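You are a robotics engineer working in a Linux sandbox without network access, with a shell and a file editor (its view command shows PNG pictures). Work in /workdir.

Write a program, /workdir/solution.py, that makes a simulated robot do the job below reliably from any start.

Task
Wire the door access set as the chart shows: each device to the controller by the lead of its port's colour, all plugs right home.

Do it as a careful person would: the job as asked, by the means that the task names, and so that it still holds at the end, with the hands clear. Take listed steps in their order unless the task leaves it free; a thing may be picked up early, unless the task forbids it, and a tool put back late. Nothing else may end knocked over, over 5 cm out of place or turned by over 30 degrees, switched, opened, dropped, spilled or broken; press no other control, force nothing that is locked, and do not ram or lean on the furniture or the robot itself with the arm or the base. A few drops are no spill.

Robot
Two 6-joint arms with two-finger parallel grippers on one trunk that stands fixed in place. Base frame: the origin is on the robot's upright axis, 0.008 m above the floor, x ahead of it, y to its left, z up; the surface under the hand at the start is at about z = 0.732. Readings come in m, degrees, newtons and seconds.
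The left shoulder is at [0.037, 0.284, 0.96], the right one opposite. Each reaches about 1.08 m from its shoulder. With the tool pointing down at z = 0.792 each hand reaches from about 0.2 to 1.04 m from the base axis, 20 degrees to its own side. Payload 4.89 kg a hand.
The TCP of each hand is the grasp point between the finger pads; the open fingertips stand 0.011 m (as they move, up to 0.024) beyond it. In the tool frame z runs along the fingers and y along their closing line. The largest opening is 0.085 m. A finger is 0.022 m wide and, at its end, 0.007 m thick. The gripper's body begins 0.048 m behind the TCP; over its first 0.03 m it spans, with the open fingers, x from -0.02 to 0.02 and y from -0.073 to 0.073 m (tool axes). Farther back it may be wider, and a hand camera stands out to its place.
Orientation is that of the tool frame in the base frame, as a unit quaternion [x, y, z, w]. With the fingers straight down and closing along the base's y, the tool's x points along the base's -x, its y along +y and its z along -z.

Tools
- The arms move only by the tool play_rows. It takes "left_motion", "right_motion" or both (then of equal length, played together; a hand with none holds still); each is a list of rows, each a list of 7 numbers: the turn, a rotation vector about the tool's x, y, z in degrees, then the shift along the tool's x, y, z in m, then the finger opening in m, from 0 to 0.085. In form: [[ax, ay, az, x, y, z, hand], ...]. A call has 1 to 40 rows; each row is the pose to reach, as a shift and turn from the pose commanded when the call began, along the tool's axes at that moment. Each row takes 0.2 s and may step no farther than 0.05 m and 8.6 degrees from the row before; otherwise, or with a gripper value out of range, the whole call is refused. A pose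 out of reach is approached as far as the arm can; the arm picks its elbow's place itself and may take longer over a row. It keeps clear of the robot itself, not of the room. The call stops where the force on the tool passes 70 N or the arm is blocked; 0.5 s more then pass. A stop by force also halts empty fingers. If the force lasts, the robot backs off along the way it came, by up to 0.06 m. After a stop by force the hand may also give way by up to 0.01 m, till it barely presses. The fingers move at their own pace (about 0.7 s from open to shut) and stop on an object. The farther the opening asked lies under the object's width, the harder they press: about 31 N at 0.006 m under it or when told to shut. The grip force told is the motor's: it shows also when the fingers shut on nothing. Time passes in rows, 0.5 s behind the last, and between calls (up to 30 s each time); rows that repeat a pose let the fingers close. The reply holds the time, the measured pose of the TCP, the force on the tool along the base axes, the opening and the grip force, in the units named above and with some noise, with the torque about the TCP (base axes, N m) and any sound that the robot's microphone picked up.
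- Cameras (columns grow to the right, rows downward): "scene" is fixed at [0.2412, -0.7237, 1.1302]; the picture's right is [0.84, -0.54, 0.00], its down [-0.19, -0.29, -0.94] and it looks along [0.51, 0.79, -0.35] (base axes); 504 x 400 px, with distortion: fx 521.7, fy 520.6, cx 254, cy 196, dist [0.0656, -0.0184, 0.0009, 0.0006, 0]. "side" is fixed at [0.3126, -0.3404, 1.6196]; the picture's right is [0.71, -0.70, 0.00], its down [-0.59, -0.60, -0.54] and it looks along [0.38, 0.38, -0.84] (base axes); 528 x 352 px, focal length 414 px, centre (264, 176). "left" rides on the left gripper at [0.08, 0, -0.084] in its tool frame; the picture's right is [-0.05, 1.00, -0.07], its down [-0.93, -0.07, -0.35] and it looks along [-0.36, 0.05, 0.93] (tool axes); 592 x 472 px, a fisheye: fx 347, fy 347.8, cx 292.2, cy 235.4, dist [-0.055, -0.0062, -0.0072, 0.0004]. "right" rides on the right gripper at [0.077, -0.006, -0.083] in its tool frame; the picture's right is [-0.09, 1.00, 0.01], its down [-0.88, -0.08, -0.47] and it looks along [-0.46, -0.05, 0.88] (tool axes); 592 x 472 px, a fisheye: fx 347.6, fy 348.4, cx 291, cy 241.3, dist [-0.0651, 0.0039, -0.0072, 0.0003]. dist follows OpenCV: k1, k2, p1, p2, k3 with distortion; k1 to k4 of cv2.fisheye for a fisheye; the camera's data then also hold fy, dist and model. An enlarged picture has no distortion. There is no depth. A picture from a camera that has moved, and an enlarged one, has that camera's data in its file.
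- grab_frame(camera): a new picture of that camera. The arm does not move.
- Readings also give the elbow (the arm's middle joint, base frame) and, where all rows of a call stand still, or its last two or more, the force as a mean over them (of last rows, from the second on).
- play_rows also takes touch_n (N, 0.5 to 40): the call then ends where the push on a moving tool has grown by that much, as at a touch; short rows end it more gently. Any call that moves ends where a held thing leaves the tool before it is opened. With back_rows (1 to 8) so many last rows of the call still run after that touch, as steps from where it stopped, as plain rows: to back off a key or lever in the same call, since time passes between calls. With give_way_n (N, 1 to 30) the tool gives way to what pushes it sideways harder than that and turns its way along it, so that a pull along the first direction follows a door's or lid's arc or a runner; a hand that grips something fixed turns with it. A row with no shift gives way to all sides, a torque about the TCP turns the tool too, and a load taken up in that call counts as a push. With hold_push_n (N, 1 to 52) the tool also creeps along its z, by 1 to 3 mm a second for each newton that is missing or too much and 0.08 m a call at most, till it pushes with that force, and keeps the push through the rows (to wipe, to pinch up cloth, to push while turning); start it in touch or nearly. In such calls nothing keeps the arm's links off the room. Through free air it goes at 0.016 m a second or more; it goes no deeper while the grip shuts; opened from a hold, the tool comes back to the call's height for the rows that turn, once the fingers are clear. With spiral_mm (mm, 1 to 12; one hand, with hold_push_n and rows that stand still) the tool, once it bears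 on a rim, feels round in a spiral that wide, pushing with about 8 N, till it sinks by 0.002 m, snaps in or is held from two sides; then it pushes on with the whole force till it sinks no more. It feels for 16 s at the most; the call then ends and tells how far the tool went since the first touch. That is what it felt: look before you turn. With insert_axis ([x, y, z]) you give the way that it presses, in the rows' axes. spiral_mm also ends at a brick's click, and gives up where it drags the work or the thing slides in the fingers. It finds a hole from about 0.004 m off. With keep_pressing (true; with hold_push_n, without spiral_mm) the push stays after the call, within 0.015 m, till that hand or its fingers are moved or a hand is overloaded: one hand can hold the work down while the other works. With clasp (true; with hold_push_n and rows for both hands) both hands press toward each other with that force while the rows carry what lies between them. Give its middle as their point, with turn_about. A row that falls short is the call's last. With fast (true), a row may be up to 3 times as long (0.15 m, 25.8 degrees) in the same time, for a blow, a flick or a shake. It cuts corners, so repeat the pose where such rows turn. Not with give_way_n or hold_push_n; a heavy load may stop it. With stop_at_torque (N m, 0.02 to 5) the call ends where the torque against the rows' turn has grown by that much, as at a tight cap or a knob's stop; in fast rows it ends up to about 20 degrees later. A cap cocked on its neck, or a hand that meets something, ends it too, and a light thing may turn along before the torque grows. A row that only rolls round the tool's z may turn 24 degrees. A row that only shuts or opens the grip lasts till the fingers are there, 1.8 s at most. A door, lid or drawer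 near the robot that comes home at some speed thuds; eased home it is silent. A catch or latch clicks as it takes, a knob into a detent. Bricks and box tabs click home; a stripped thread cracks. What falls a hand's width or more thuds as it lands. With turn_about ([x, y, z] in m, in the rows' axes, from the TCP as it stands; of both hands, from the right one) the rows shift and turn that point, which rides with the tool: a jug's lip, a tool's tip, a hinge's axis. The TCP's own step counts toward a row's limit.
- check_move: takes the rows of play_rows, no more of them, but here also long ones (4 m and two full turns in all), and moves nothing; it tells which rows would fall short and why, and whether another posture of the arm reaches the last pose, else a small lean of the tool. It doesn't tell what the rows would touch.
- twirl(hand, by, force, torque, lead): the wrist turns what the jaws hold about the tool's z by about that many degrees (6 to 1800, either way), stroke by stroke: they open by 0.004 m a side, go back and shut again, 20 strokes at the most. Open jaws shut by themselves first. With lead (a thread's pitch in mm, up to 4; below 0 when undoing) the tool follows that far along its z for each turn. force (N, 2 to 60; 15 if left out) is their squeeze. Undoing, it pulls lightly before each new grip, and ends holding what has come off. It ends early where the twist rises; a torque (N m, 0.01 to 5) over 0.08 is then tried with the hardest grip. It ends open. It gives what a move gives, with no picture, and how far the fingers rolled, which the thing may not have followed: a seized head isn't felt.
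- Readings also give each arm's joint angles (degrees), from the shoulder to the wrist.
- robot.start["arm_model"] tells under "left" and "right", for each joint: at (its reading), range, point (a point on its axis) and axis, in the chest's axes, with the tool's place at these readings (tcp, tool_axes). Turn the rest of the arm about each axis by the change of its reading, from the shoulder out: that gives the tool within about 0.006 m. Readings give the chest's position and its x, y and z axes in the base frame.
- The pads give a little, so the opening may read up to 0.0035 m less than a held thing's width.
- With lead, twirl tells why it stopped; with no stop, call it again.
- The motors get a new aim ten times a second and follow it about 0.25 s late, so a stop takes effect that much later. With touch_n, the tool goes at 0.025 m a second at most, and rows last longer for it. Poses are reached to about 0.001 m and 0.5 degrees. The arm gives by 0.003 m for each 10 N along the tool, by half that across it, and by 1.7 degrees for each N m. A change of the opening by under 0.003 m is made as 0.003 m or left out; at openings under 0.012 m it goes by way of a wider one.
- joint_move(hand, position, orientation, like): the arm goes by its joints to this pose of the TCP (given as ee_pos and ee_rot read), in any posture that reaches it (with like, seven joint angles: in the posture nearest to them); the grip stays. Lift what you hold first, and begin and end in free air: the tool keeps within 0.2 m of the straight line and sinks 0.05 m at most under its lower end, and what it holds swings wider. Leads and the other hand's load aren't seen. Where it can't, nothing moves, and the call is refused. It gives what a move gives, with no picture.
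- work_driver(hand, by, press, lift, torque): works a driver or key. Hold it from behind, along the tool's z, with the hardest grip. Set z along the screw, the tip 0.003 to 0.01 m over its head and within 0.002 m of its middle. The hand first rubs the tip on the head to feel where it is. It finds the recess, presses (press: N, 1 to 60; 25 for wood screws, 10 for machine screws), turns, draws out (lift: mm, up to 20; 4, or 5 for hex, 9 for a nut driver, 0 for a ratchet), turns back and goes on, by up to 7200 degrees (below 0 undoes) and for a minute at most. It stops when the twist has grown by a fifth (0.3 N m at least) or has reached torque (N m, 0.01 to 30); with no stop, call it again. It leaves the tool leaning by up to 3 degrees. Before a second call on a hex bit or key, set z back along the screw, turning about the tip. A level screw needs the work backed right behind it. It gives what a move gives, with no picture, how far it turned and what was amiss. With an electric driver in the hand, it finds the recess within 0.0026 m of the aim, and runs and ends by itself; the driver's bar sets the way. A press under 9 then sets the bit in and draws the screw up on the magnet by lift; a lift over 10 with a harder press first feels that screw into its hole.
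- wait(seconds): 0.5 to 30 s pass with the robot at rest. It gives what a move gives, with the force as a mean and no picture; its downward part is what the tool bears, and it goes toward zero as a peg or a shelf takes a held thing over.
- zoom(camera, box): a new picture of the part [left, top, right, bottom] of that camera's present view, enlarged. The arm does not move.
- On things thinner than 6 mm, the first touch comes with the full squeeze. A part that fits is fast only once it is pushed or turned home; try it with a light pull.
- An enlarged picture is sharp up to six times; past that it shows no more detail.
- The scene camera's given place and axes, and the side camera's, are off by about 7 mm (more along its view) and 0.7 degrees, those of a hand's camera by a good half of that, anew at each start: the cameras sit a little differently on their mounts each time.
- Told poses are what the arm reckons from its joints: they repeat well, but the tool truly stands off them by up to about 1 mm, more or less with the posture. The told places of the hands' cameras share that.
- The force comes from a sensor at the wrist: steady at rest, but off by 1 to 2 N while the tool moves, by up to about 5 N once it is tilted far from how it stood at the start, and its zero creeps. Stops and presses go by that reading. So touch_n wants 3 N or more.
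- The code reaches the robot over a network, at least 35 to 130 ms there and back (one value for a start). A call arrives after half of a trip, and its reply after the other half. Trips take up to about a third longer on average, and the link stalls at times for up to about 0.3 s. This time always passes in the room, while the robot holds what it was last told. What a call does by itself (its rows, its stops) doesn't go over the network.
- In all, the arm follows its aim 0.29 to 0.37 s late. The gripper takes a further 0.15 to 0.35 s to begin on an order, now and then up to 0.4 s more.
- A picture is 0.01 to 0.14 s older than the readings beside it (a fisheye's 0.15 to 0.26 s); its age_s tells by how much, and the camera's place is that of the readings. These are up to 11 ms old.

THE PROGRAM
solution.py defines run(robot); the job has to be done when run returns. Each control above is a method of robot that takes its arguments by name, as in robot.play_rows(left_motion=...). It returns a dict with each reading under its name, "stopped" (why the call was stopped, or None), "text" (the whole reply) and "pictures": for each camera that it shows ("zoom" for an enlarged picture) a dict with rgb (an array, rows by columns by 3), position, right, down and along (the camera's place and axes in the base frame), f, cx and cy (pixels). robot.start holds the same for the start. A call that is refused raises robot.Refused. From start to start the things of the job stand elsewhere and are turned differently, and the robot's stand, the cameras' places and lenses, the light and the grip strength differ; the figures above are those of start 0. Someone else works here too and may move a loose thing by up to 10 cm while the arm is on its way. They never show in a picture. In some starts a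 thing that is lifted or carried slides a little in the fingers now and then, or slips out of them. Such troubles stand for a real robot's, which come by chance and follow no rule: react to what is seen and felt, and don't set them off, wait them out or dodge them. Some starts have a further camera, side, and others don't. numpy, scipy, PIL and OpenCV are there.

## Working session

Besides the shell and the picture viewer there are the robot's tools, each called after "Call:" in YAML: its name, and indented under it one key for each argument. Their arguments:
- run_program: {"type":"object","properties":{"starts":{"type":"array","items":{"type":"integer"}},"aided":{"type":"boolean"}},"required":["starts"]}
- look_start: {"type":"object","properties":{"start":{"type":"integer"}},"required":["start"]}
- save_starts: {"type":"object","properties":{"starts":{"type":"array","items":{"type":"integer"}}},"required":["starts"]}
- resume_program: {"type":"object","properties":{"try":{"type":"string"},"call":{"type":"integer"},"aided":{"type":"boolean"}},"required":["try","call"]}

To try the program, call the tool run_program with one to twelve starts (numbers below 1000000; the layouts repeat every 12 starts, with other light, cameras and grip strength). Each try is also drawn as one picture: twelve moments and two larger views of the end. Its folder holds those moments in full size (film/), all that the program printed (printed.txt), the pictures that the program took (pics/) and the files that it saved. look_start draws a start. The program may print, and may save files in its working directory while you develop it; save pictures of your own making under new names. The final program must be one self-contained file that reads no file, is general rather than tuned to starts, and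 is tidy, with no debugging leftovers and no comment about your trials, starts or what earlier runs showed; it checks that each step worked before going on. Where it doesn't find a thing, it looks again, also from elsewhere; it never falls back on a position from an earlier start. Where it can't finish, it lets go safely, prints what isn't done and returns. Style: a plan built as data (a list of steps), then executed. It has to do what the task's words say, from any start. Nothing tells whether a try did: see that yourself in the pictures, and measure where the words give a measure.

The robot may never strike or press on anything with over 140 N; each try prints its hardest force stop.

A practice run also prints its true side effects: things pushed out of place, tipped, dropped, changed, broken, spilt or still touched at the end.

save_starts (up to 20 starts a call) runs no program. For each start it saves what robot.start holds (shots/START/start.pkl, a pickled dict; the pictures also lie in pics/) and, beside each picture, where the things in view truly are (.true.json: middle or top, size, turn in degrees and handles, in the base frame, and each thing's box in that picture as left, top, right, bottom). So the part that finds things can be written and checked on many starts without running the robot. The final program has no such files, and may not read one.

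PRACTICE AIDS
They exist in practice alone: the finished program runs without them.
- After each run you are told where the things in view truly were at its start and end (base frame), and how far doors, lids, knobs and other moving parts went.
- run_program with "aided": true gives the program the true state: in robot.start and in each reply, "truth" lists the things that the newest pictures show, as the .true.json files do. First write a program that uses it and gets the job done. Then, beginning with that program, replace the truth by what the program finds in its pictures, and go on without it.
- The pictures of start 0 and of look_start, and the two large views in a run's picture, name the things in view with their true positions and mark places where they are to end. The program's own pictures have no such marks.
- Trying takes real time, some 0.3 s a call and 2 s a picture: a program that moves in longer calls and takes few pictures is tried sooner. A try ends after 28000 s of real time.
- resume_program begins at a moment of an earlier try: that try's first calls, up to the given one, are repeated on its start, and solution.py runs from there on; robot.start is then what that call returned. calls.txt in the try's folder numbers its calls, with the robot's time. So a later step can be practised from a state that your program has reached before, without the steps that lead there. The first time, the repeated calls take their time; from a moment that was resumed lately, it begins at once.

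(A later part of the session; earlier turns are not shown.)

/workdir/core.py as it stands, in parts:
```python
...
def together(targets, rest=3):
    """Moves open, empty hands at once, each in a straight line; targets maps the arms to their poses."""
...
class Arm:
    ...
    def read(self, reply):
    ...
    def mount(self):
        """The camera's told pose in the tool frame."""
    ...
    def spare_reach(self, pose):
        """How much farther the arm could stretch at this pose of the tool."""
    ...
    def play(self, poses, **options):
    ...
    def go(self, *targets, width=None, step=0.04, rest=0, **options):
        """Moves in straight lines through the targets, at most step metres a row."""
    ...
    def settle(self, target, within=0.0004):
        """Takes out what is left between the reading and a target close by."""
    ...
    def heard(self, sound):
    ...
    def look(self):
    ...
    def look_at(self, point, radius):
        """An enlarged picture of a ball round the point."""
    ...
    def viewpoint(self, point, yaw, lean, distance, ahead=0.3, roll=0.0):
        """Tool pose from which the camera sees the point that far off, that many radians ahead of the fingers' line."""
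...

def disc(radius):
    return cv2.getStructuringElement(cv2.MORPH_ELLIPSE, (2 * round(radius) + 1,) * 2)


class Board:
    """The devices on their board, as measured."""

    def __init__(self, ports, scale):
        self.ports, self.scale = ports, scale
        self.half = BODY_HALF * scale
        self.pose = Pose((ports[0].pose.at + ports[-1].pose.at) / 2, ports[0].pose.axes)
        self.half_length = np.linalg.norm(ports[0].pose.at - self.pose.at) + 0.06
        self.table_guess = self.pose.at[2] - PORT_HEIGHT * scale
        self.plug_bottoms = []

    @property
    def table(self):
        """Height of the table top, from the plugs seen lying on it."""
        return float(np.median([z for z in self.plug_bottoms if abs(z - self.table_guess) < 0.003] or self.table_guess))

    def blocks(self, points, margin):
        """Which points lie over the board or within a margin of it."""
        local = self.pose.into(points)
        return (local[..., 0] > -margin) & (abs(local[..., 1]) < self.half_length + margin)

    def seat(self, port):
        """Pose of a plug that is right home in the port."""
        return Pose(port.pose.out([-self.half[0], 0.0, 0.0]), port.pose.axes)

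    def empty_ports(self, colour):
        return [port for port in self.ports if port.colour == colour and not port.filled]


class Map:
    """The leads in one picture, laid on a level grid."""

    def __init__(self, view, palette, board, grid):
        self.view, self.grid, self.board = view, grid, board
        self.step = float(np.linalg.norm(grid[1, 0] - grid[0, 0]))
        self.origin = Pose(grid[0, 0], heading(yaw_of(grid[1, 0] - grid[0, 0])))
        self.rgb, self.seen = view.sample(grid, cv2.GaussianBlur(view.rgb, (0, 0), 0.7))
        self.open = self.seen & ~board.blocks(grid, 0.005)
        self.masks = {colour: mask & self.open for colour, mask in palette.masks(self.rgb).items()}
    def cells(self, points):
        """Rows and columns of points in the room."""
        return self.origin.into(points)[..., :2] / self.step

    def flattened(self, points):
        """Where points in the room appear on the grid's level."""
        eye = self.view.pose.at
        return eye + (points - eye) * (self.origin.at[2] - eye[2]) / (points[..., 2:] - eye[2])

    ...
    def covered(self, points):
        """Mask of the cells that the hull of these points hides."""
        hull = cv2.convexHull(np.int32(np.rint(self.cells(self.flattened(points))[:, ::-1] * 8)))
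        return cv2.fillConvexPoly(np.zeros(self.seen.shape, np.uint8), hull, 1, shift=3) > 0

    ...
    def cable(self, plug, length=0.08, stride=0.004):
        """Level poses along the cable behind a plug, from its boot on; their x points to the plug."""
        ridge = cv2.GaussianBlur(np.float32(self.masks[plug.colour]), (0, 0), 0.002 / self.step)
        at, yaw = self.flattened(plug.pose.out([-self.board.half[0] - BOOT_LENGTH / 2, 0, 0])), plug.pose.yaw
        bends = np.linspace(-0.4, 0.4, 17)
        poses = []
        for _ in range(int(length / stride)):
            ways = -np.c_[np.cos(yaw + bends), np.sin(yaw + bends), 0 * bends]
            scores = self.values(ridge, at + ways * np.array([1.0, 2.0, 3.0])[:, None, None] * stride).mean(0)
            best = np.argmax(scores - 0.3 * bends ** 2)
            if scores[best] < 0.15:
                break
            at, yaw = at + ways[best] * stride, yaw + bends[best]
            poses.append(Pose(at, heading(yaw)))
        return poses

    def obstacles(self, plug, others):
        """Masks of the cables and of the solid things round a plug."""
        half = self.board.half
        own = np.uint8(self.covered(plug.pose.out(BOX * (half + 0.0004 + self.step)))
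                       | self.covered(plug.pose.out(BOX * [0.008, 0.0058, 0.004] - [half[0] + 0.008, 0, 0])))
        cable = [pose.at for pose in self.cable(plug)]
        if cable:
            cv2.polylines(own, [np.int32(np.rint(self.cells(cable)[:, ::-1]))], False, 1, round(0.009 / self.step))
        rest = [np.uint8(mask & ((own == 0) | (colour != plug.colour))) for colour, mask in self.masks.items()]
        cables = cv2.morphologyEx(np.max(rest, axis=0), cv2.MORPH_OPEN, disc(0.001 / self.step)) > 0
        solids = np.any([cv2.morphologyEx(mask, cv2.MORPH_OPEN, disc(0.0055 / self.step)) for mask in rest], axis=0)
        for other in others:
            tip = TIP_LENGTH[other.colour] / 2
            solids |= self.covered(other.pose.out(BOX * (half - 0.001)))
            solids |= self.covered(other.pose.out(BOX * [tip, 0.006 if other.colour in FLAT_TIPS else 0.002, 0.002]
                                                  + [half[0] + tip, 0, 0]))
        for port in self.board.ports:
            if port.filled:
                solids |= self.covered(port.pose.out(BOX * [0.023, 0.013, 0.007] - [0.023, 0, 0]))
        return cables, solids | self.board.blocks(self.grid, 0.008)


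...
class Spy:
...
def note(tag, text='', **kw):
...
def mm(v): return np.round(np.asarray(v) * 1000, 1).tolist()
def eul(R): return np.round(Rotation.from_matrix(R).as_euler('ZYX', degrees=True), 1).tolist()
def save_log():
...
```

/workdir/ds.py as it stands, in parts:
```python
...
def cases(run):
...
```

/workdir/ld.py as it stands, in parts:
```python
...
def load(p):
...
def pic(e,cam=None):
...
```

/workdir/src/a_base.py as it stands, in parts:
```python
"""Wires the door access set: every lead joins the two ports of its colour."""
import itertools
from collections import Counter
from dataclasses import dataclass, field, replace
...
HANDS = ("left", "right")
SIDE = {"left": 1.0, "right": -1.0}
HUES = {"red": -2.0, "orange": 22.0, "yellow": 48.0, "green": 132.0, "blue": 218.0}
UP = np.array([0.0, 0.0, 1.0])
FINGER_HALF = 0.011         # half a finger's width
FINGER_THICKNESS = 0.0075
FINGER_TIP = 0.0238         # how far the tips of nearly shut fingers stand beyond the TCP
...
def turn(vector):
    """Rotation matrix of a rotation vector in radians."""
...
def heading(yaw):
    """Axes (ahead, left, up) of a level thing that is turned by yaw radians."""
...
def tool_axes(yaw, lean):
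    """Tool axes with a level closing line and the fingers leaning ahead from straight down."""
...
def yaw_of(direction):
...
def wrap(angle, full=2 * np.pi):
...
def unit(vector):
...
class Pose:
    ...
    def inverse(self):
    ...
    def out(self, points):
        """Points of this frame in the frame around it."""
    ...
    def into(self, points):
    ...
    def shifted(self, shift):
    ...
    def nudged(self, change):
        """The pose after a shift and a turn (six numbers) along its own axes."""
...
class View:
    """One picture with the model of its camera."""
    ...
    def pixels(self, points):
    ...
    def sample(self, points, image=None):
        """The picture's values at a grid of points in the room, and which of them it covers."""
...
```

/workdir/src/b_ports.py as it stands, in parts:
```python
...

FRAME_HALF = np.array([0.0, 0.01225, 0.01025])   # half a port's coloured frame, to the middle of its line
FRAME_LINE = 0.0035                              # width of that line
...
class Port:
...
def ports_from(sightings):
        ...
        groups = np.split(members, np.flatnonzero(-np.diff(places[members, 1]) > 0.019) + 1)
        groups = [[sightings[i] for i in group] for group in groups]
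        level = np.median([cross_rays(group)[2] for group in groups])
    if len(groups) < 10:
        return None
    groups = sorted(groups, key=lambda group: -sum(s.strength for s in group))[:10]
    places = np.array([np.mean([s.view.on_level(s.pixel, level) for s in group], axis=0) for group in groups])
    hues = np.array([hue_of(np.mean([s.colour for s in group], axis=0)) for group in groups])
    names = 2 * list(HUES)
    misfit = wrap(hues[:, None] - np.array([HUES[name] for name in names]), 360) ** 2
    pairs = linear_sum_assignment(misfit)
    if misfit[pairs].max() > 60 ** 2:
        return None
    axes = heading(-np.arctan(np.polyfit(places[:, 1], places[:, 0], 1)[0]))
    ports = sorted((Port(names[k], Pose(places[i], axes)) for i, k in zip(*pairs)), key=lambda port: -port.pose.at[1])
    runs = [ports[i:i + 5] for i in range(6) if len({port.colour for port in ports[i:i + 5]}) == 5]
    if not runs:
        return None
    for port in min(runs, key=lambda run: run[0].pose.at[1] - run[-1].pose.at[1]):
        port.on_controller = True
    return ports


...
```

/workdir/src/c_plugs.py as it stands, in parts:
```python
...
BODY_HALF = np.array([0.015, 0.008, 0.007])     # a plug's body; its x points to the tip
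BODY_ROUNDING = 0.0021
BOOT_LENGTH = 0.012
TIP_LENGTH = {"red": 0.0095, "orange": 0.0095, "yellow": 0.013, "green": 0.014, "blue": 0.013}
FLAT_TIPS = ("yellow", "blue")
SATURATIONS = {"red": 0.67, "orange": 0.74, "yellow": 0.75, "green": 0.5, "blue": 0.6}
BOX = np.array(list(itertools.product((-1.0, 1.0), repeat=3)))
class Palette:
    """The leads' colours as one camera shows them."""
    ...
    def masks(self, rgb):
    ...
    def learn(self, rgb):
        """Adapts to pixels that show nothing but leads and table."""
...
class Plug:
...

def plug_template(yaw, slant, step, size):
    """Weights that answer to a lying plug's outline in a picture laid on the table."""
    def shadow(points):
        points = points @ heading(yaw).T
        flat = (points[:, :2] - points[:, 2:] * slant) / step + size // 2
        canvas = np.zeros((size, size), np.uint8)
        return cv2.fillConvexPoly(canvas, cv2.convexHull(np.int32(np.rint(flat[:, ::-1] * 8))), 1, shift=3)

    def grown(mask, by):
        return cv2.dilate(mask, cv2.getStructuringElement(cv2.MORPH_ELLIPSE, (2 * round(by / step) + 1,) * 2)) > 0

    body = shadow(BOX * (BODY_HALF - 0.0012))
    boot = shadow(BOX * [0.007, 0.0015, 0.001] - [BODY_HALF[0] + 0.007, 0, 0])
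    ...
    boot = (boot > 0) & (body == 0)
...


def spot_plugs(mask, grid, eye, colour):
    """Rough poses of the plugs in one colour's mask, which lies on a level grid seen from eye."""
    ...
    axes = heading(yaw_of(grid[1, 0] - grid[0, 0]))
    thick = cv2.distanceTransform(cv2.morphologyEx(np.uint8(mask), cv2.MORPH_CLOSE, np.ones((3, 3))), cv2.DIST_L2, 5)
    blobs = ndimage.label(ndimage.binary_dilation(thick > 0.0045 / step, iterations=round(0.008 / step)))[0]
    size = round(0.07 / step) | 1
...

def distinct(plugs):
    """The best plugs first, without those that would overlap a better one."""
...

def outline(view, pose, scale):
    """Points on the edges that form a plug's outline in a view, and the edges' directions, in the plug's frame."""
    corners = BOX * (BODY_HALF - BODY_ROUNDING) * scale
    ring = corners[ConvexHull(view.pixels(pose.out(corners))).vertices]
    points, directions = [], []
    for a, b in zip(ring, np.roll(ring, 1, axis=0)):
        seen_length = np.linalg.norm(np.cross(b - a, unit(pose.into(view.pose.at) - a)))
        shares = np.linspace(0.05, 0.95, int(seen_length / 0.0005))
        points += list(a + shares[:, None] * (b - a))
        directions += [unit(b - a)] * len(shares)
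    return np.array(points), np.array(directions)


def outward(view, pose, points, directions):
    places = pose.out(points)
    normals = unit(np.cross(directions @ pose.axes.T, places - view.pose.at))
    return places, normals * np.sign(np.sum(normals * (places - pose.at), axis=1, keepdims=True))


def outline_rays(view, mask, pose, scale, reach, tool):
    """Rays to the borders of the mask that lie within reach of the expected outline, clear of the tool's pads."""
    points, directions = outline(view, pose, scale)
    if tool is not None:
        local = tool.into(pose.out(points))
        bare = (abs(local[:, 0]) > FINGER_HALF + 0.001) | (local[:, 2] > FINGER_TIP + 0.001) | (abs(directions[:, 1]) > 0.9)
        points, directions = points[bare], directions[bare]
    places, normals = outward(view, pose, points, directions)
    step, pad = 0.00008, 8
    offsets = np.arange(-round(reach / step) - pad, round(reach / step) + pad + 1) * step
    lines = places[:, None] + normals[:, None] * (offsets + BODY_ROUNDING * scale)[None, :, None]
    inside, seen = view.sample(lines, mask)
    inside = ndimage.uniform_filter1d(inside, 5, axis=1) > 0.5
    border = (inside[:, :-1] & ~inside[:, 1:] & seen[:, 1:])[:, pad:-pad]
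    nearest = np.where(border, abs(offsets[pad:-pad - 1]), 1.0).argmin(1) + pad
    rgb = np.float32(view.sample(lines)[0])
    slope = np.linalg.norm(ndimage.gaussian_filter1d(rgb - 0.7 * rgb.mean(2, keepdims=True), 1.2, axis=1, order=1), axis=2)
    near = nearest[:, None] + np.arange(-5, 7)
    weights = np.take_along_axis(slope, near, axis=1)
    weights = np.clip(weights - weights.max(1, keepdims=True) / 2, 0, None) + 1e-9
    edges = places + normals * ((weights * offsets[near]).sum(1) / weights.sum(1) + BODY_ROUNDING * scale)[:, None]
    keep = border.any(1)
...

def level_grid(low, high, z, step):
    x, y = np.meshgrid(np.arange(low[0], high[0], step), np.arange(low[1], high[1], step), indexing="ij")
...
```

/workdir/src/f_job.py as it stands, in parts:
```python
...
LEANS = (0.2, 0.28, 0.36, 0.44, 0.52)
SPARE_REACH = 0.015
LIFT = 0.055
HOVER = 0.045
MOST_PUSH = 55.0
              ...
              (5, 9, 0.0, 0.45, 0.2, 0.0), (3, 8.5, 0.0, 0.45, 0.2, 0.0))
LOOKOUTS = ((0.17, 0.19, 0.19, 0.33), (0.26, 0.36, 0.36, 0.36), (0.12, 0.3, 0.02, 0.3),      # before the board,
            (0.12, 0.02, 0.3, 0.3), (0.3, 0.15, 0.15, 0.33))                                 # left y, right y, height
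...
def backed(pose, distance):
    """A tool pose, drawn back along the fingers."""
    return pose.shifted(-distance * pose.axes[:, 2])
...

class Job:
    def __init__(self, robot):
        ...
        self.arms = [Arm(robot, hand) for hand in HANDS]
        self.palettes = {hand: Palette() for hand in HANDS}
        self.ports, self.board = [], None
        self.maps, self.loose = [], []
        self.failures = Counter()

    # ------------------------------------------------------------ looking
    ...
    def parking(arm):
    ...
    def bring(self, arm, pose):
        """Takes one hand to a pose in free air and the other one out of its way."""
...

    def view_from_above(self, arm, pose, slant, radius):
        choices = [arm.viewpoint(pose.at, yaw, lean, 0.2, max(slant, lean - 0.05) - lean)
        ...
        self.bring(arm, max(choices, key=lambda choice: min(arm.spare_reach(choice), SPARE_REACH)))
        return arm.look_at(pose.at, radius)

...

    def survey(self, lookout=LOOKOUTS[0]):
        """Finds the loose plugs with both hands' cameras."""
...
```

```bash
cd /workdir && python3 - <<'E'
s=open('src/c_plugs.py').read()
a=s.index('def outline(view'); b=s.index('def level_grid')
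new='''def outline(view, pose, scale):
    """A plug's outline in a view, but for the part at its boot.

    Gives points on the body's core, which the rounding surrounds, and the outline's directions there,
    both in the plug's frame.
    """
    eye, spacing = pose.into(view.pose.at), 0.0005
    corners = BOX * (BODY_HALF - BODY_ROUNDING) * scale
    ring = corners[ConvexHull(view.pixels(pose.out(corners))).vertices]
    points, directions = [], []
    for a, b, c in zip(ring, np.roll(ring, -1, axis=0), np.roll(ring, -2, axis=0)):
        sight = unit(b - eye)
        coming, going = (edge - sight * (edge @ sight) for edge in (b - a, c - b))
        shares = np.linspace(0, 1, int(np.linalg.norm(coming) / spacing))[:, None]
        bend = np.arccos(np.clip(unit(coming) @ unit(going), -1, 1))
        turns = np.linspace(0, 1, int(bend * BODY_ROUNDING / spacing) + 2)[1:-1, None]
        points += [a + shares * (b - a), b + 0 * turns]
        directions += [unit(b - a) + 0 * shares, unit(unit(coming) * (1 - turns) + unit(going) * turns)]
    points, directions = np.vstack(points), np.vstack(directions)
    places, normals = outward(view, pose, points, directions)
    boot = pose.out(np.outer(-BODY_HALF[0] - np.linspace(0.0, 0.02, 9), [1.0, 0, 0])) - view.pose.at
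    rays = unit(places + normals * BODY_ROUNDING - view.pose.at)
    free = np.linalg.norm(np.cross(rays[:, None], boot), axis=2).min(1) > BOOT_RADIUS
    return points[free], directions[free]


def outward(view, pose, points, directions):
    places = pose.out(points)
    normals = unit(np.cross(directions @ pose.axes.T, places - view.pose.at))
    return places, normals * np.sign(np.sum(normals * (places - pose.at), axis=1, keepdims=True))


def outline_rays(view, mask, pose, scale, reach, usable):
    """Rays to the borders of the mask that lie within reach of the usable part of the expected outline."""
    points, directions = outline(view, pose, scale)
    places, normals = outward(view, pose, points, directions)
    wanted = usable(places, normals) if usable else np.ones(len(points), bool)
    step, pad = 0.00008, 10
    offsets = np.arange(-round(reach / step) - pad, round(reach / step) + pad + 1) * step
    lines = places[:, None] + normals[:, None] * (offsets + BODY_ROUNDING * scale)[None, :, None]
    inside, seen = view.sample(lines, mask)
    inside = ndimage.uniform_filter1d(inside, 5, axis=1) > 0.5
    border = (inside[:, :-1] & ~inside[:, 1:] & seen[:, 1:])[:, pad:-pad]
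    nearest = np.where(border, abs(offsets[pad:-pad - 1]), 1.0).argmin(1) + pad
    slope = np.linalg.norm(ndimage.gaussian_filter1d(np.float32(view.sample(lines)[0]), 1.2, axis=1, order=1), axis=2)
    near = nearest[:, None] + np.arange(-8, 6)
    weights = np.take_along_axis(slope, near, axis=1)
    weights = np.clip(weights - weights.max(1, keepdims=True) * 0.6, 0, None) + 1e-9
    edges = places + normals * ((weights * offsets[near]).sum(1) / weights.sum(1) + BODY_ROUNDING * scale)[:, None]
    keep = border.any(1) & wanted
    return points[keep], directions[keep], unit(edges - view.pose.at)[keep], wanted.sum()


def fit_plug(shots, guess, spread, scale, reaches=(0.003, 0.002, 0.001, 0.0007), usable=None):
    """Fits a plug's body to its outline in the shots (view, mask); spread tells how far the guess may be off.

    The last shot is taken as exact, the others may have been taken from a little beside their told places.
    """
    spread = np.r_[spread, np.full(3 * len(shots) - 3, 0.0004)]
    change, share = np.zeros(len(spread)), 0.0

    def poses(scaled):
        values = scaled * spread
        pose = guess.pose.nudged(values[:6])
        return [pose.shifted(shift) for shift in values[6:].reshape(-1, 3)] + [pose]

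    def misfits(scaled, edges):
        result = []
        for (view, _), pose, (points, directions, rays, _) in zip(shots, poses(scaled), edges):
            places, normals = outward(view, pose, points, directions)
            depths = np.linalg.norm(places - view.pose.at, axis=1)
            sharpness = np.minimum(1.0, 0.00015 * view.focal[0] / depths)
            result.append((np.sum(normals * rays, axis=1) * depths - BODY_ROUNDING * scale) * sharpness)
        return np.concatenate(result)

    def residuals(scaled, edges, reach):
        misfit = misfits(scaled, edges)
        return np.r_[misfit / np.sqrt(1 + (misfit / (0.4 * reach)) ** 2) / max(0.0004, 0.4 * reach), scaled]

    for reach in reaches:
        found = [outline_rays(view, mask, pose, scale, reach, usable) for (view, mask), pose in zip(shots, poses(change))]
        change = least_squares(residuals, change, args=(found, reach), method="lm", max_nfev=12 * len(spread)).x
        share = np.sum(abs(misfits(change, found)) < 0.00025) / max(1, sum(edge[-1] for edge in found))
    return Plug(guess.colour, poses(change)[-1], float(share))


def overlap(shots, pose, scale):
    """How well a pose's outline has the masks just inside it and not just outside it."""
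    offsets = np.array([-0.003, -0.0018, -0.0006, 0.0006, 0.0018, 0.003])
    scores = []
    for view, mask in shots:
        places, normals = outward(view, pose, *outline(view, pose, scale))
        lines = places[:, None] + normals[:, None] * (BODY_ROUNDING + offsets[:, None])
        scores.append(np.mean(view.sample(lines, mask)[0] * -np.sign(offsets)))
    return 2 * np.mean(scores)


def fit_loose_plug(shots, guess, scale):
    """Fits a plug that may also be propped up, tilted or rolled, on the first view's line of sight to the guess."""
    spread = [0.003, 0.003, 0.003, 0.2, 0.15, 0.1]
    best = fit_plug(shots, guess, spread, scale)
    if best.quality < 0.8:
        sight, level = unit(shots[0][0].pose.at - guess.pose.at), heading(guess.pose.yaw)
        poses = [Pose(guess.pose.at + sight * rise, level @ turn([0, pitch, 0]) @ turn([roll, 0, 0]))
                 for rise in np.arange(0.0, 0.045, 0.003) for pitch in (-0.4, -0.2, 0.0, 0.2, 0.4)
                 for roll in (0.0, -0.5, 0.5, np.pi / 2) if rise > 0.012 * abs(pitch) - 0.001]
        for pose in sorted(poses, key=lambda pose: -overlap(shots, pose, scale))[:3]:
            fit = fit_plug(shots, Plug(guess.colour, pose), spread, scale)
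            best = fit if fit.quality > best.quality + 0.05 else best
    return best


'''
s=s[:a]+new+s[b:]
s=s.replace("BOOT_LENGTH = 0.012\n","BOOT_LENGTH = 0.012\nBOOT_RADIUS = 0.0046\n")
s=s.replace("cv2.MORPH_CLOSE, np.ones((3, 3)))","cv2.MORPH_CLOSE, disc(0.003 / step))").replace("thick > 0.0045 / step","thick > 0.0042 / step")
s=s.replace('''def plug_template''','''def disc(radius):
    return cv2.getStructuringElement(cv2.MORPH_ELLIPSE, (2 * round(radius) + 1,) * 2)


def plug_template''').replace("cv2.dilate(mask, cv2.getStructuringElement(cv2.MORPH_ELLIPSE, (2 * round(by / step) + 1,) * 2)) > 0","cv2.dilate(mask, disc(by / step)) > 0")
open('src/c_plugs.py','w').write(s)

s=open('src/b_ports.py').read()
s=s.replace('''    names = 2 * list(HUES)
    misfit = wrap(hues[:, None] - np.array([HUES[name] for name in names]), 360) ** 2
    pairs = linear_sum_assignment(misfit)
''','''    names = np.array(CHART)
    misfit = wrap(hues[:, None] - np.array([HUES[name] for name in CHART]), 360) ** 2
    pairs = linear_sum_assignment(misfit + 35 ** 2 * (names[:, None] != names))
''').replace("Port(names[k],","Port(CHART[k],")
s=s.replace('''FRAME_HALF = np''','''# The ports from left to right as the chart draws them; it decides between colours that look alike.
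CHART = ("red", "blue", "red", "blue", "green", "yellow", "orange", "yellow", "green", "orange")
FRAME_HALF = np''',1)
open('src/b_ports.py','w').write(s)
E
cat > src/e_site.py <<'E'


# ---------------------------------------------------------------- the work place

PORT_HEIGHT = 0.034         # of the ports over the board's underside, at full scale
DEVICE_TOP = 0.032          # over the ports


class Board:
    """The devices on their board, as measured."""

    def __init__(self, ports, scale):
        self.ports, self.scale = ports, scale
        self.half = BODY_HALF * scale
        self.pose = Pose((ports[0].pose.at + ports[-1].pose.at) / 2, ports[0].pose.axes)
        self.half_length = np.linalg.norm(ports[0].pose.at - self.pose.at) + 0.06
        self.table_heights = [self.pose.at[2] - PORT_HEIGHT * scale] * 3

    @property
    def table(self):
        """Height of the table top, from the ports and from the plugs seen lying on it."""
        return float(np.median(self.table_heights))

    def distance(self, points):
        """How far points lie before the devices' faces."""
        return -self.pose.into(points)[..., 0]

    def covers(self, points, margin):
        """Which points lie over the board or within a margin of it."""
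        local = self.pose.into(points)
        return (local[..., 0] > -margin) & (abs(local[..., 1]) < self.half_length + margin)

    def is_hit_by(self, points):
        """Whether any of the points lies in a device or in a plug that sticks in its port."""
        hit = self.covers(points, 0.004) & (points[:, 2] < self.pose.at[2] + DEVICE_TOP)
        for port in self.ports:
            if port.filled:
                local = abs(port.pose.into(points))
                hit |= (local < (0.033, 0.01, 0.009)).all(1) | (local < (0.044, 0.006, 0.006)).all(1)
        return bool(hit.any())

    def seat(self, port):
        """Pose of a plug that is right home in the port."""
        return Pose(port.pose.out([-self.half[0], 0.0, 0.0]), port.pose.axes)

    def empty_ports(self, colour):
        return [port for port in self.ports if port.colour == colour and not port.filled]

    def burial(self, port, points, with_cable=True):
        """How badly a plug in this port and its half of the lead's loop would cover plugs lying at these points."""
        x, y, _ = np.moveaxis(port.pose.into(points), -1, 0)
        cost = 5.0 * np.exp(-(np.minimum(x + 0.05, 0.0) ** 2 + y ** 2) / 0.033 ** 2)
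        if with_cable:
            span = max((port.pose.into(other.pose.at)[1] for other in self.ports if other.colour == port.colour), key=abs)
            angles = np.linspace(0.0, np.pi / 2, 25)
            loop = np.hypot(x[..., None] + 0.04 + (0.17 - 0.25 * abs(span)) * np.sin(angles),
                            y[..., None] - span / 2 * (1 - np.cos(angles)))
            cost = cost + 3.0 * np.exp(-(loop.min(-1) / 0.022) ** 2)
        return cost


class Map:
    """The leads in one picture, laid on a level grid."""

    def __init__(self, view, palette, board, grid):
        self.view, self.grid, self.board = view, grid, board
        self.step = float(np.linalg.norm(grid[1, 0] - grid[0, 0]))
        self.origin = Pose(grid[0, 0], heading(yaw_of(grid[1, 0] - grid[0, 0])))
        self.rgb, self.seen = view.sample(grid, cv2.GaussianBlur(view.rgb, (0, 0), 0.7))
        bare = self.seen & ~board.covers(grid, 0.005)
        self.masks = {colour: mask & bare for colour, mask in palette.masks(self.rgb).items()}

    def cells(self, points):
        """Rows and columns of points in the room."""
        return self.origin.into(points)[..., :2] / self.step

    def flattened(self, points):
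        """Where points in the room appear on the grid's level."""
        eye = self.view.pose.at
        return eye + (points - eye) * (self.origin.at[2] - eye[2]) / (points[..., 2:] - eye[2])

    def values(self, image, points):
        return ndimage.map_coordinates(np.float32(image), np.moveaxis(self.cells(points), -1, 0), order=1)

    def covered(self, points):
        """Mask of the cells that the hull of these points hides."""
        hull = cv2.convexHull(np.int32(np.rint(self.cells(self.flattened(points))[:, ::-1] * 8)))
        return cv2.fillConvexPoly(np.zeros(self.seen.shape, np.uint8), hull, 1, shift=3) > 0

    def loose_plugs(self, colour):
        mask = self.masks[colour]
        for port in self.board.ports:
            if port.filled:
                mask = mask & ~self.covered(port.pose.out(BOX * [0.018, 0.008, 0.007] - [0.018, 0, 0]))
        return spot_plugs(mask, self.grid, self.view.pose.at, colour)

    def crossings(self, colour):
        """In how many places each other lead lies across this one."""
        labels, _ = ndimage.label(self.masks[colour], np.ones((3, 3)))
        pieces = np.flatnonzero(np.bincount(labels.ravel()) * self.step ** 2 > 3e-5)[1:]
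        gaps = sum(cv2.dilate(np.uint8(labels == piece), disc(0.008 / self.step)) for piece in pieces) > 1
        return Counter({name: ndimage.label(ndimage.binary_dilation(gaps & mask, iterations=3))[1]
                        for name, mask in self.masks.items() if name != colour})

    def cable(self, plug, length=0.11, stride=0.004):
        """Level poses along the cable behind a plug, from its boot on; their x points to the plug."""
        ridge = cv2.GaussianBlur(np.float32(self.masks[plug.colour]), (0, 0), 0.002 / self.step)
        at, yaw = self.flattened(plug.pose.out([-self.board.half[0] - BOOT_LENGTH / 2, 0, 0])), plug.pose.yaw
        bends, ahead = np.linspace(-0.4, 0.4, 17), np.array([1.0, 2.0, 3.0, 5.0])[:, None, None] * stride
        poses, hidden = [], 0
        for _ in range(int(length / stride)):
            ways = -np.c_[np.cos(yaw + bends), np.sin(yaw + bends), 0 * bends]
            best = np.argmax([0.4, 0.3, 0.2, 0.1] @ self.values(ridge, at + ways * ahead) - 0.3 * bends ** 2)
            at, yaw = at + ways[best] * stride, yaw + bends[best]
            hidden = hidden + 1 if self.values(ridge, at[None])[0] < 0.3 else 0
            if hidden > 7:
                break
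            if not hidden:
                poses.append(Pose(at, heading(yaw)))
        return poses

    def obstacles(self, plug, others):
        """Masks of the cables and of the solid things round a plug."""
        half = self.board.half
        own = np.uint8(self.covered(plug.pose.out(BOX * (half + 0.0008 + self.step)))
                       | self.covered(plug.pose.out(BOX * [0.008, 0.0062, 0.004] - [half[0] + 0.008, 0, 0])))
        cable = [pose.at for pose in self.cable(plug)]
        if cable:
            cv2.polylines(own, [np.int32(np.rint(self.cells(cable)[:, ::-1]))], False, 1, round(0.009 / self.step))
        rest = [np.uint8(mask & ((own == 0) | (colour != plug.colour))) for colour, mask in self.masks.items()]
        cables = cv2.morphologyEx(np.max(rest, axis=0), cv2.MORPH_OPEN, disc(0.001 / self.step)) > 0
        solids = np.any([cv2.morphologyEx(mask, cv2.MORPH_OPEN, disc(0.0055 / self.step)) for mask in rest], axis=0)
        for other in others:
            tip = TIP_LENGTH[other.colour] / 2
            solids |= self.covered(other.pose.out(BOX * (half - 0.001)))
            solids |= self.covered(other.pose.out(BOX * [tip, 0.006 if other.colour in FLAT_TIPS else 0.002, 0.002]
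                                                  + [half[0] + tip, 0, 0]))
        return cables, solids


# ---------------------------------------------------------------- ways to grip a plug

def backed(pose, distance):
    """A tool pose, drawn back along the fingers."""
    return pose.shifted(-distance * pose.axes[:, 2])


def tips_at(point, yaw, lean):
    """Tool pose that has the fingertips' lowest edge on the level of a point and their middle over it."""
    return backed(Pose(point + FINGER_HALF * abs(np.sin(lean)) * UP, tool_axes(yaw, lean)), FINGER_TIP)


def gripper_points(opening):
    """Points that fill the fingers and their links, in the tool frame."""
    x, y, height = (part.ravel() for part in np.meshgrid((-1, 0, 1), np.linspace(-1, 1, 9), np.arange(0, 0.08, 0.005)))
    wide = opening / 2 + np.interp(height, (0.0, 0.006, 0.02, 0.05, 0.094), (FINGER_THICKNESS, 0.012, 0.016, 0.034, 0.056))
    deep = np.where(height < 0.037, FINGER_HALF, np.where(abs(y) > 0.8, 0.0135, 0.02))
    return np.c_[x * deep, y * wide, FINGER_TIP - height]


@dataclass
class Grip:
    """A way to take hold of a plug."""
    kind: str                # "body"; "sweep": the body, after pushing a cable off it; "cable": behind its boot
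    place: Pose              # level pose between the fingertips
    opening: float
    cost: float
    entry: tuple = (0.0, 0.0, 0.0)      # where the shut fingers come down for a sweep, from the place
    lean: float = 0.0

    @property
    def tool(self):
        return tips_at(self.place.at, self.place.yaw, self.lean)

    @property
    def sweep(self):
        """Tool poses with the fingertips just higher than the plug: at the entry and over the place."""
        over = backed(self.tool, 2 * BODY_HALF[2] + 0.0007)
        return over.shifted(self.place.axes @ self.entry), over

    def fits(self, board):
        if self.kind == "sweep" and board.is_hit_by(self.sweep[0].out(gripper_points(0.0))):
            return False
        return not board.is_hit_by(self.tool.out(gripper_points(self.opening)))


def grips_of(plug, ground):
    board = ground.board
    floor = max(board.table, plug.pose.at[2] - board.half[2]) + 0.0008
    level = Pose(np.r_[plug.pose.at[:2], floor], heading(plug.pose.yaw))
    width = 2 * abs(level.axes[:, 1] @ plug.pose.axes) @ BODY_HALF
    gaps = (0.0018, 0.003, 0.005)
    grips = [Grip("body", level.nudged([-back, (left - right) / 2, 0, 0, 0, 0]), width + left + right,
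                  150 * abs(back - 0.002) + 0.001 / left + 0.001 / right)
             for back in (0.0, 0.002, 0.005, 0.008, 0.011) for left in gaps for right in gaps]
    grips += [Grip("sweep", level.nudged([-back, 0, 0, 0, 0, 0]), width + 0.006,
                   3.0 + 100 * back + 40 * radius + 0.5 * np.cos(angle), (radius * np.cos(angle), radius * np.sin(angle), 0.0))
              for back in (0.002, 0.008) for radius in (0.014, 0.022, 0.032) for angle in np.radians(range(0, 360, 30))]
    for pose in ground.cable(plug)[1:-2]:
        place = Pose(np.r_[pose.at[:2], board.table + 0.0005], pose.axes)
        cost = 3.5 + 20 * np.linalg.norm(pose.at - plug.pose.at) + 100 * max(0.0, board.distance(pose.at) - 0.23)
        grips += [Grip("cable", place, opening, cost + 0.012 / opening) for opening in (0.013, 0.018)]
    return grips


def rated_grips(plug, ground, obstacles):
    """The grips of a plug, each with the cost of what the fingers would land on or shut in."""
    cables, solids = np.float32(obstacles)
    images = cables, solids, cv2.GaussianBlur(cables + 2 * solids, (0, 0), 0.002 / ground.step) + ~ground.seen

    def footprint(place, opening):
        x, y = np.meshgrid(np.linspace(-1, 1, 23) * FINGER_HALF, np.linspace(-1, 1, 41) * (opening / 2 + FINGER_THICKNESS))
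        points = ground.flattened(place.out(np.stack([x, y, 0 * x + BODY_HALF[2]], -1)))
        return *(ground.values(image, points) for image in images), abs(y) < opening / 2 - 0.001

    def cost(grip):
        cable, solid, doubt, inside = footprint(grip.place, grip.opening)
        if grip.kind == "sweep":
            return 0.8 * solid.sum() + 0.04 * footprint(grip.place.nudged([*grip.entry, 0, 0, 0]), 0.0)[2].sum()
        return 0.8 * solid.sum() + 0.12 * cable[inside].sum() + min(2.5, 0.03 * cable[~inside].sum() + 0.02 * doubt.sum())

    return [replace(grip, cost=grip.cost + cost(grip)) for grip in grips_of(plug, ground)]
E
python3 - <<'E'
s=open('/workdir/src/f_job.py').read()
a=s.index('LOOKOUTS ='); b=s.index('class Job:')
s=s[:a]+'''LOOKOUTS = ((0.17, 0.19, 0.19, 0.33), (0.27, 0.3, 0.05, 0.3), (0.27, 0.05, 0.3, 0.3),        # before the board,
            (0.2, 0.42, 0.42, 0.36), (0.1, 0.16, 0.16, 0.28))                                # left y, right y, height


class Trouble(Exception):
    """A step did not work."""


class Snag(Trouble):
    """A lead holds the hand back."""


@dataclass
class Move:
    """One plug's way to its port, or to a better place on the table."""
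    plug: Plug
    port: Port
    to_port: bool = True
    arm: Arm = None
    grip: Grip = None
    tip_covered: bool = False
    held: Pose = None        # the plug's pose in the tool frame
    on_edge: bool = False    # it is held by its broad faces
    shots: list = field(default_factory=list)


def best_order(before, first, leads):
    """The first of some moves in their cheapest order.

    before[i, j] is the cost of making move i before move j, first[i] that of making it now;
    every step at which a lead is only half plugged in costs too.
    """
    @functools.lru_cache(maxsize=None)
    def cheapest(left):
        half_done = sum(sum(leads[i] == lead for i in left) == 1 for lead in set(leads))
        return half_done + min((starting_with(i, left) for i in left), default=0.0)

    def starting_with(i, left):
        return sum(before[i, j] for j in left) + cheapest(left - {i})

    every = frozenset(range(len(first)))
    return min(every, key=lambda i: first[i] + starting_with(i, every))


'''+s[b:]
a=s.index('    def survey(self'); 
s=s[:a]+'''    def look_over(self, lookout):
        """Adds the maps that both hands' cameras give from one pair of places."""
        before, *sideways, height = lookout
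        board, targets = self.board, {}
        for arm, y in zip(self.arms, sideways):
            spot = np.array([board.pose.at[0], y * SIDE[arm.hand], board.table])
            targets[arm] = arm.viewpoint(spot + [board.distance(spot) - before, 0, 0], 0.0, -0.1, height, 0.1)
        together(targets)
        seam = np.mean([arm.pose.at[1] for arm in self.arms])
        note("survey", filled=[p.filled for p in self.ports], table=self.board.table)  # DEV
        for arm, (low, high) in zip(self.arms, ((seam - 0.08, 0.66), (-0.66, seam + 0.08))):
            view = arm.look()
            grid = level_grid((board.pose.at[0] - 0.36, low), (board.pose.at[0] + 0.1, high),
                              board.table + board.half[2], 0.001)
            if arm.hand not in self.palettes:
                self.palettes[arm.hand] = Palette()
                rgb, seen = view.sample(grid)
                self.palettes[arm.hand].learn(rgb * (seen & (board.distance(grid) > 0.02))[..., None])
            self.maps.append(Map(view, self.palettes[arm.hand], board, grid))

    def survey(self):
        """Finds the loose plugs, from more places as long as some are not clearly seen."""
        self.maps, found = [], {colour: [] for colour in HUES if self.board.empty_ports(colour)}
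        for index, lookout in enumerate(LOOKOUTS):
            self.look_over(lookout)
            self.loose = []
            for colour, plugs in found.items():
                plugs += [plug for ground in self.maps[-2:] for plug in ground.loose_plugs(colour)]
                self.loose += distinct(plugs)[:len(self.board.empty_ports(colour))]
            note("loose", " ".join(f"{p.colour[0]}{p.quality:.2f}" for p in self.loose) + (" MISSING" if len(self.loose) < sum(not p.filled for p in self.ports) else ""), plugs=[(p.colour, p.pose.at, p.pose.yaw) for p in self.loose])  # DEV
            clear = sum(plug.quality > 0.7 for plug in self.loose)
            if clear == sum(not port.filled for port in self.ports) or (clear and index >= 2):
                return

    def inspect(self, port):
        """Looks whether a plug sticks in the port and is right home; gives it as seen."""
        seat = self.board.seat(port)
        shots = [self.shot(self.view_from_above(self.arms[int(port.pose.at[1] < 0)], seat, 0.15, 0.035), port.colour)]
        fits = [fit_plug(shots, Plug(port.colour, seat.nudged([-gap, 0, 0, 0, 0, 0])),
                         [0.003, 0.001, 0.0004, 0.05, 0.02, 0.04], self.board.scale,
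                         usable=lambda places, normals: normals @ seat.axes[:, 0] < 0.2) for gap in (0.0, 0.004, 0.008)]
        seen = max(fits, key=lambda fit: fit.quality)
        port.filled = seen.quality > 0.4 or (port.filled and overlap(shots, seat, self.board.scale) > 0.2)
        if seen.quality > 0.6 or not port.filled:
            port.seated = port.filled and seat.into(seen.pose.at)[0] > (-0.002 if port.seated else -0.0007)
        note("inspect", f"{port.name} seated {port.seated} q {seen.quality:.2f} {mm(seat.into(seen.pose.at))}", index=self.ports.index(port))  # DEV
        return seen

    # ------------------------------------------------------------ choosing

    def map_at(self, point):
        return min(self.maps, key=lambda ground: np.linalg.norm((ground.view.pose.at - point)[:2])
                   - ground.values(ground.seen, point[None])[0])

    def others(self, plug):
        return [other for other in self.loose if np.linalg.norm((other.pose.at - plug.pose.at)[:2]) > 0.012]

    @staticmethod
    def strain(arm, lean, poses):
        """By how much holding a plug at these poses is beyond the arm's easy reach."""
        spare = min(arm.spare_reach(tips_at(pose.at + height * UP, pose.yaw, lean))
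                    for pose in poses for height in (-0.007, LIFT))
        return max(0.0, SPARE_REACH - spare, max(-pose.at[1] * SIDE[arm.hand] for pose in poses) - 0.24)

    def arm_for(self, plug, port):
        """The arm that reaches both the plug and the port, or else the plug."""
        poses = [plug.pose, self.board.seat(port)]
        return min(self.arms, key=lambda arm: (min(self.strain(arm, lean, poses[:1]) for lean in LEANS + BACKWARD_LEANS),
                                               min(self.strain(arm, lean, poses) for lean in LEANS) > 0,
                                               max(-pose.at[1] * SIDE[arm.hand] for pose in poses)))

    def moves_of(self, colour):
        """The loose plugs of a lead with their ports, so that its two ends do not cross."""
        ports = self.board.empty_ports(colour)
        plugs = sorted((plug for plug in self.loose if plug.colour == colour),
                       key=lambda plug: -plug.pose.out([-0.04, 0, 0])[1])
        if len(plugs) == 1:
            ports.sort(key=lambda port: np.linalg.norm(port.pose.at - plugs[0].pose.at))
        return [Move(plug, port) for plug, port in zip(plugs, ports)]

    def choose(self):
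        """The next move, in an order that takes upper leads first and covers no loose plug."""
        moves = [move for colour in HUES for move in self.moves_of(colour)]
        if not moves:
            raise Trouble("no loose plug is in sight")
        leads = [move.port.colour for move in moves]
        over = {lead: self.maps[0].crossings(lead) | self.maps[1].crossings(lead) for lead in set(leads)}
        burial, tangle = np.zeros((2, len(moves), len(moves)))
        for (i, move), (j, other) in itertools.permutations(enumerate(moves), 2):
            burial[i, j] = self.board.burial(move.port, other.plug.pose.at, leads[i] != leads[j])
            tangle[i, j] = 0.5 * over[leads[i]][leads[j]]
            if leads[i] == leads[j]:
                outwards = np.sign(move.port.pose.at[1] - other.port.pose.at[1])
                spread = outwards * (move.port.pose.at[1] - other.plug.pose.at[1])
                tangle[i, j] = np.interp(spread, (-0.02, 0.06, 0.2), (6.0, 1.0, 0.0))
        first = []
        for move in moves:
            ground = self.map_at(move.plug.pose.at)
            grips = rated_grips(move.plug, ground, ground.obstacles(move.plug, self.others(move.plug)))
            unpaired = leads.count(move.port.colour) < len(self.board.empty_ports(move.port.colour))
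            first.append(0.6 * min(8.0, *(grip.cost for grip in grips)) + 2.0 * self.failures[move.port]
                         + 8.0 * unpaired + 20.0 * max(0.0, 0.75 - move.plug.quality))
        index = best_order(burial + tangle, first, leads)
        move, in_the_way = moves[index], moves[burial[index].argmax()]
        if burial[index].max() > 2.5 and (move.port, in_the_way.port) not in self.cleared:
            self.cleared.add((move.port, in_the_way.port))
            move = replace(in_the_way, to_port=False)
        move.arm = self.arm_for(move.plug, move.port)
        note("choose", f"{move.port.name} {move.arm.hand} to_port {move.to_port} at {np.round(move.plug.pose.at[:2], 3)} yaw {np.degrees(move.plug.pose.yaw):.0f} bury {burial[index].max():.1f} tangle {tangle[index].sum():.1f} first {first[index]:.1f}")  # DEV
        return move

    # ------------------------------------------------------------ picking up

    def view_from_side(self, move):
        arm, plug = move.arm, move.plug

        def drawback(pose):
            eye = (pose * arm.mount).at
            return (max(0.0, SPARE_REACH - arm.spare_reach(pose)) + max(0.0, -self.board.distance(pose.at) - 0.02)
                    + 0.02 * self.board.is_hit_by(plug.pose.at + np.linspace(0.05, 0.35, 15)[:, None] * (eye - plug.pose.at))
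                    - 0.01 * pose.at[1] * SIDE[arm.hand])

        arm.go(min((arm.aim.shifted(side * 0.12 * heading(plug.pose.yaw)[:, 1]) for side in (1, -1)), key=drawback), rest=3)
        return arm.look_at(plug.pose.at + 0.006 * UP, 0.042)

    def examine(self, move):
        """Measures the plug from above and from one side, and settles how to grip it."""
        rough, board, others = move.plug, self.board, self.others(move.plug)
        view = self.view_from_above(move.arm, rough.pose, 0.2, 0.1, behind=0.02)
        grid = Pose(rough.pose.at, heading(rough.pose.yaw)).out(level_grid((-0.13, -0.09), (0.07, 0.09), 0.0, 0.0007))
        ground = Map(view, self.palettes[view.hand], board, grid)
        near = [seen for seen in ground.loose_plugs(rough.colour) if np.linalg.norm(seen.pose.at - rough.pose.at) < 0.035]
        plug = max(near + [replace(rough, quality=rough.quality * 0.7)],
                   key=lambda seen: seen.quality - 8 * np.linalg.norm(seen.pose.at - rough.pose.at))
        move.shots = [self.shot(view, plug.colour)]
        move.plug = fit_plug(move.shots, plug, [0.003, 0.003, 0.0003, 0.01, 0.01, 0.1], board.scale)
        move.shots.append(self.shot(self.view_from_side(move), plug.colour))
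        move.plug = plug = fit_loose_plug(move.shots, move.plug, board.scale)
        note("examine", f"q {plug.quality:.2f} z {mm(plug.pose.at[2] - board.half[2] - board.table)} ypr {eul(plug.pose.axes)}")  # DEV
        if plug.quality < 0.3:
            raise Trouble("the plug is not where it was seen")
        obstacles = ground.obstacles(plug, others)
        nose = ground.covered(plug.pose.out(BOX * [0.014, 0.009, 0.004] + [0.018, 0, 0]))
        move.tip_covered = (obstacles[0] & nose).sum() * ground.step ** 2 > 1e-5
        self.settle_grip(move, rated_grips(plug, ground, obstacles))

    def settle_grip(self, move, grips):
        """Takes the cheapest grip that the arm reaches and for which the gripper has room."""
        whole_way = [lean for lean in LEANS
                     if not self.strain(move.arm, lean, [move.plug.pose, self.board.seat(move.port)])]
        extras = {lean: 1.5 * abs(lean - LEANS[0]) + 2.0 * (move.to_port and lean not in whole_way)
                  for lean in LEANS + BACKWARD_LEANS}
        choices = sorted(itertools.product(grips, extras), key=lambda choice: choice[0].cost + extras[choice[1]]
                         + 2.5 * self.failures[move.port, choice[0].kind])
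        for grip in (replace(grip, lean=lean) for grip, lean in choices if grip.cost < WORST_GRIP):
            if grip.fits(self.board) and self.strain(move.arm, grip.lean, [grip.place]) < 0.01:
                move.grip = grip
                move.to_port = move.to_port and grip.kind != "cable" and grip.lean in whole_way
                note("grip", f"{grip.kind} cost {grip.cost:.1f} at {mm(move.plug.pose.into(grip.place.at))} open {mm(grip.opening)} lean {grip.lean} entry {mm(grip.entry)} tip {move.tip_covered} to_port {move.to_port}")  # DEV
                return
        raise Trouble("there is no room to grip the plug")

    def approach(self, move):
        """Hovers over the plug and measures it once more, from close by."""
        arm, grip, board = move.arm, move.grip, self.board
        hover = backed(grip.tool, HOVER / np.cos(grip.lean))
        if arm.go(backed(hover, 0.04), hover, width=max(grip.opening, 0.024), step=0.025, rest=3):
            raise Trouble("the way to the plug is blocked")
        if grip.kind == "cable":
            return
        move.shots.append(self.shot(arm.look_at(move.plug.pose.at, 0.032), move.plug.colour))
        plug = fit_plug(move.shots, move.plug, [0.002, 0.002, 0.002, 0.1, 0.1, 0.1], board.scale)
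        note("approach", f"q {plug.quality:.2f} moved {mm(move.plug.pose.into(plug.pose.at))} z {mm(plug.pose.at[2] - board.half[2] - board.table)} ypr {eul(plug.pose.axes)}")  # DEV
        if overlap(move.shots[-1:], plug.pose, board.scale) < 0.3:
            raise Trouble("the plug does not lie as it did")
        bottom = plug.pose.at[2] - board.half[2]
        if abs(bottom - board.table) < 0.0015 and abs(plug.pose.axes[2, :2]).max() < 0.035:
            board.table_heights.append(bottom)
            flat = Pose(np.r_[plug.pose.at[:2], board.table + board.half[2]], heading(plug.pose.yaw))
            plug = fit_plug(move.shots, Plug(plug.colour, flat), [0.002, 0.002, 1e-5, 1e-4, 1e-4, 0.05], board.scale,
                            (0.0015, 0.0007))
        was, now = (Pose(seen.pose.at, heading(seen.pose.yaw)) for seen in (move.plug, plug))
        grip.place = now * was.inverse() * grip.place
        grip.place.at[2] = max(board.table, plug.pose.at[2] - board.half[2]) + 0.0008
        move.plug = plug

    def pick(self, move):
        arm, grip = move.arm, move.grip
        arm.aim = arm.pose
        if grip.kind == "sweep":
            arm.go(backed(grip.sweep[0], HOVER - 0.012), width=0.0, step=0.015, rest=3)
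            if arm.go(*grip.sweep, step=0.004, touch_n=6):
                raise Trouble("the cable over the plug does not give way")
            arm.go(arm.aim, width=grip.opening, rest=1)
        arm.go(grip.tool, width=grip.opening, step=0.004, touch_n=5)
        note("down", f"off {mm(arm.pose.at - grip.tool.at)} F {arm.force} w {mm(arm.width)}")  # DEV
        if arm.pose.at[2] - grip.tool.at[2] > 0.0075:
            raise Trouble("the fingers met something beside the plug")
        arm.go(arm.aim, width=0.0, rest=1)
        held = arm.pose.inverse() * move.plug.pose
        note("shut", f"w {mm(arm.width)} F {arm.force} held {mm(held.at)} grip {arm.reply[arm.hand + '_grasp_force']}")  # DEV
        if grip.kind == "cable":
            if not 0.001 < arm.width < 2 * BOOT_RADIUS + 0.001:
                raise Trouble("the cable is not between the fingers")
            move.held = held
            return
        if not 2 * self.board.half[2] - 0.002 < arm.width < 2 * self.board.half[1] + 0.0015:
            raise Trouble("the plug is not square between the fingers")
        ahead = unit(held.axes[:, 0] * [1, 0, 1])
        move.held = Pose(held.at * [1, 0, 1], np.column_stack([ahead, [0, 1, 0], np.cross(ahead, [0, 1, 0])]))
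        move.on_edge = arm.width < self.board.half[1] + self.board.half[2] - 0.0003
        move.to_port = move.to_port and self.can_insert(move)

    def take_along(self, move, *tool_poses):
        """Carries what is held through these poses, feeling for a snagged lead."""
        arm, width = move.arm, move.arm.width
        stopped = arm.go(*tool_poses, step=0.02, touch_n=10)
        note("carry", f"w {mm(arm.width)} F {arm.force} {(stopped or '')[:60]}")  # DEV
        if arm.width < 0.7 * width - 0.001:
            move.held = None
            raise Trouble("the plug slipped out of the fingers")
        if stopped:
            raise Snag("the lead is caught")

    def lift(self, move):
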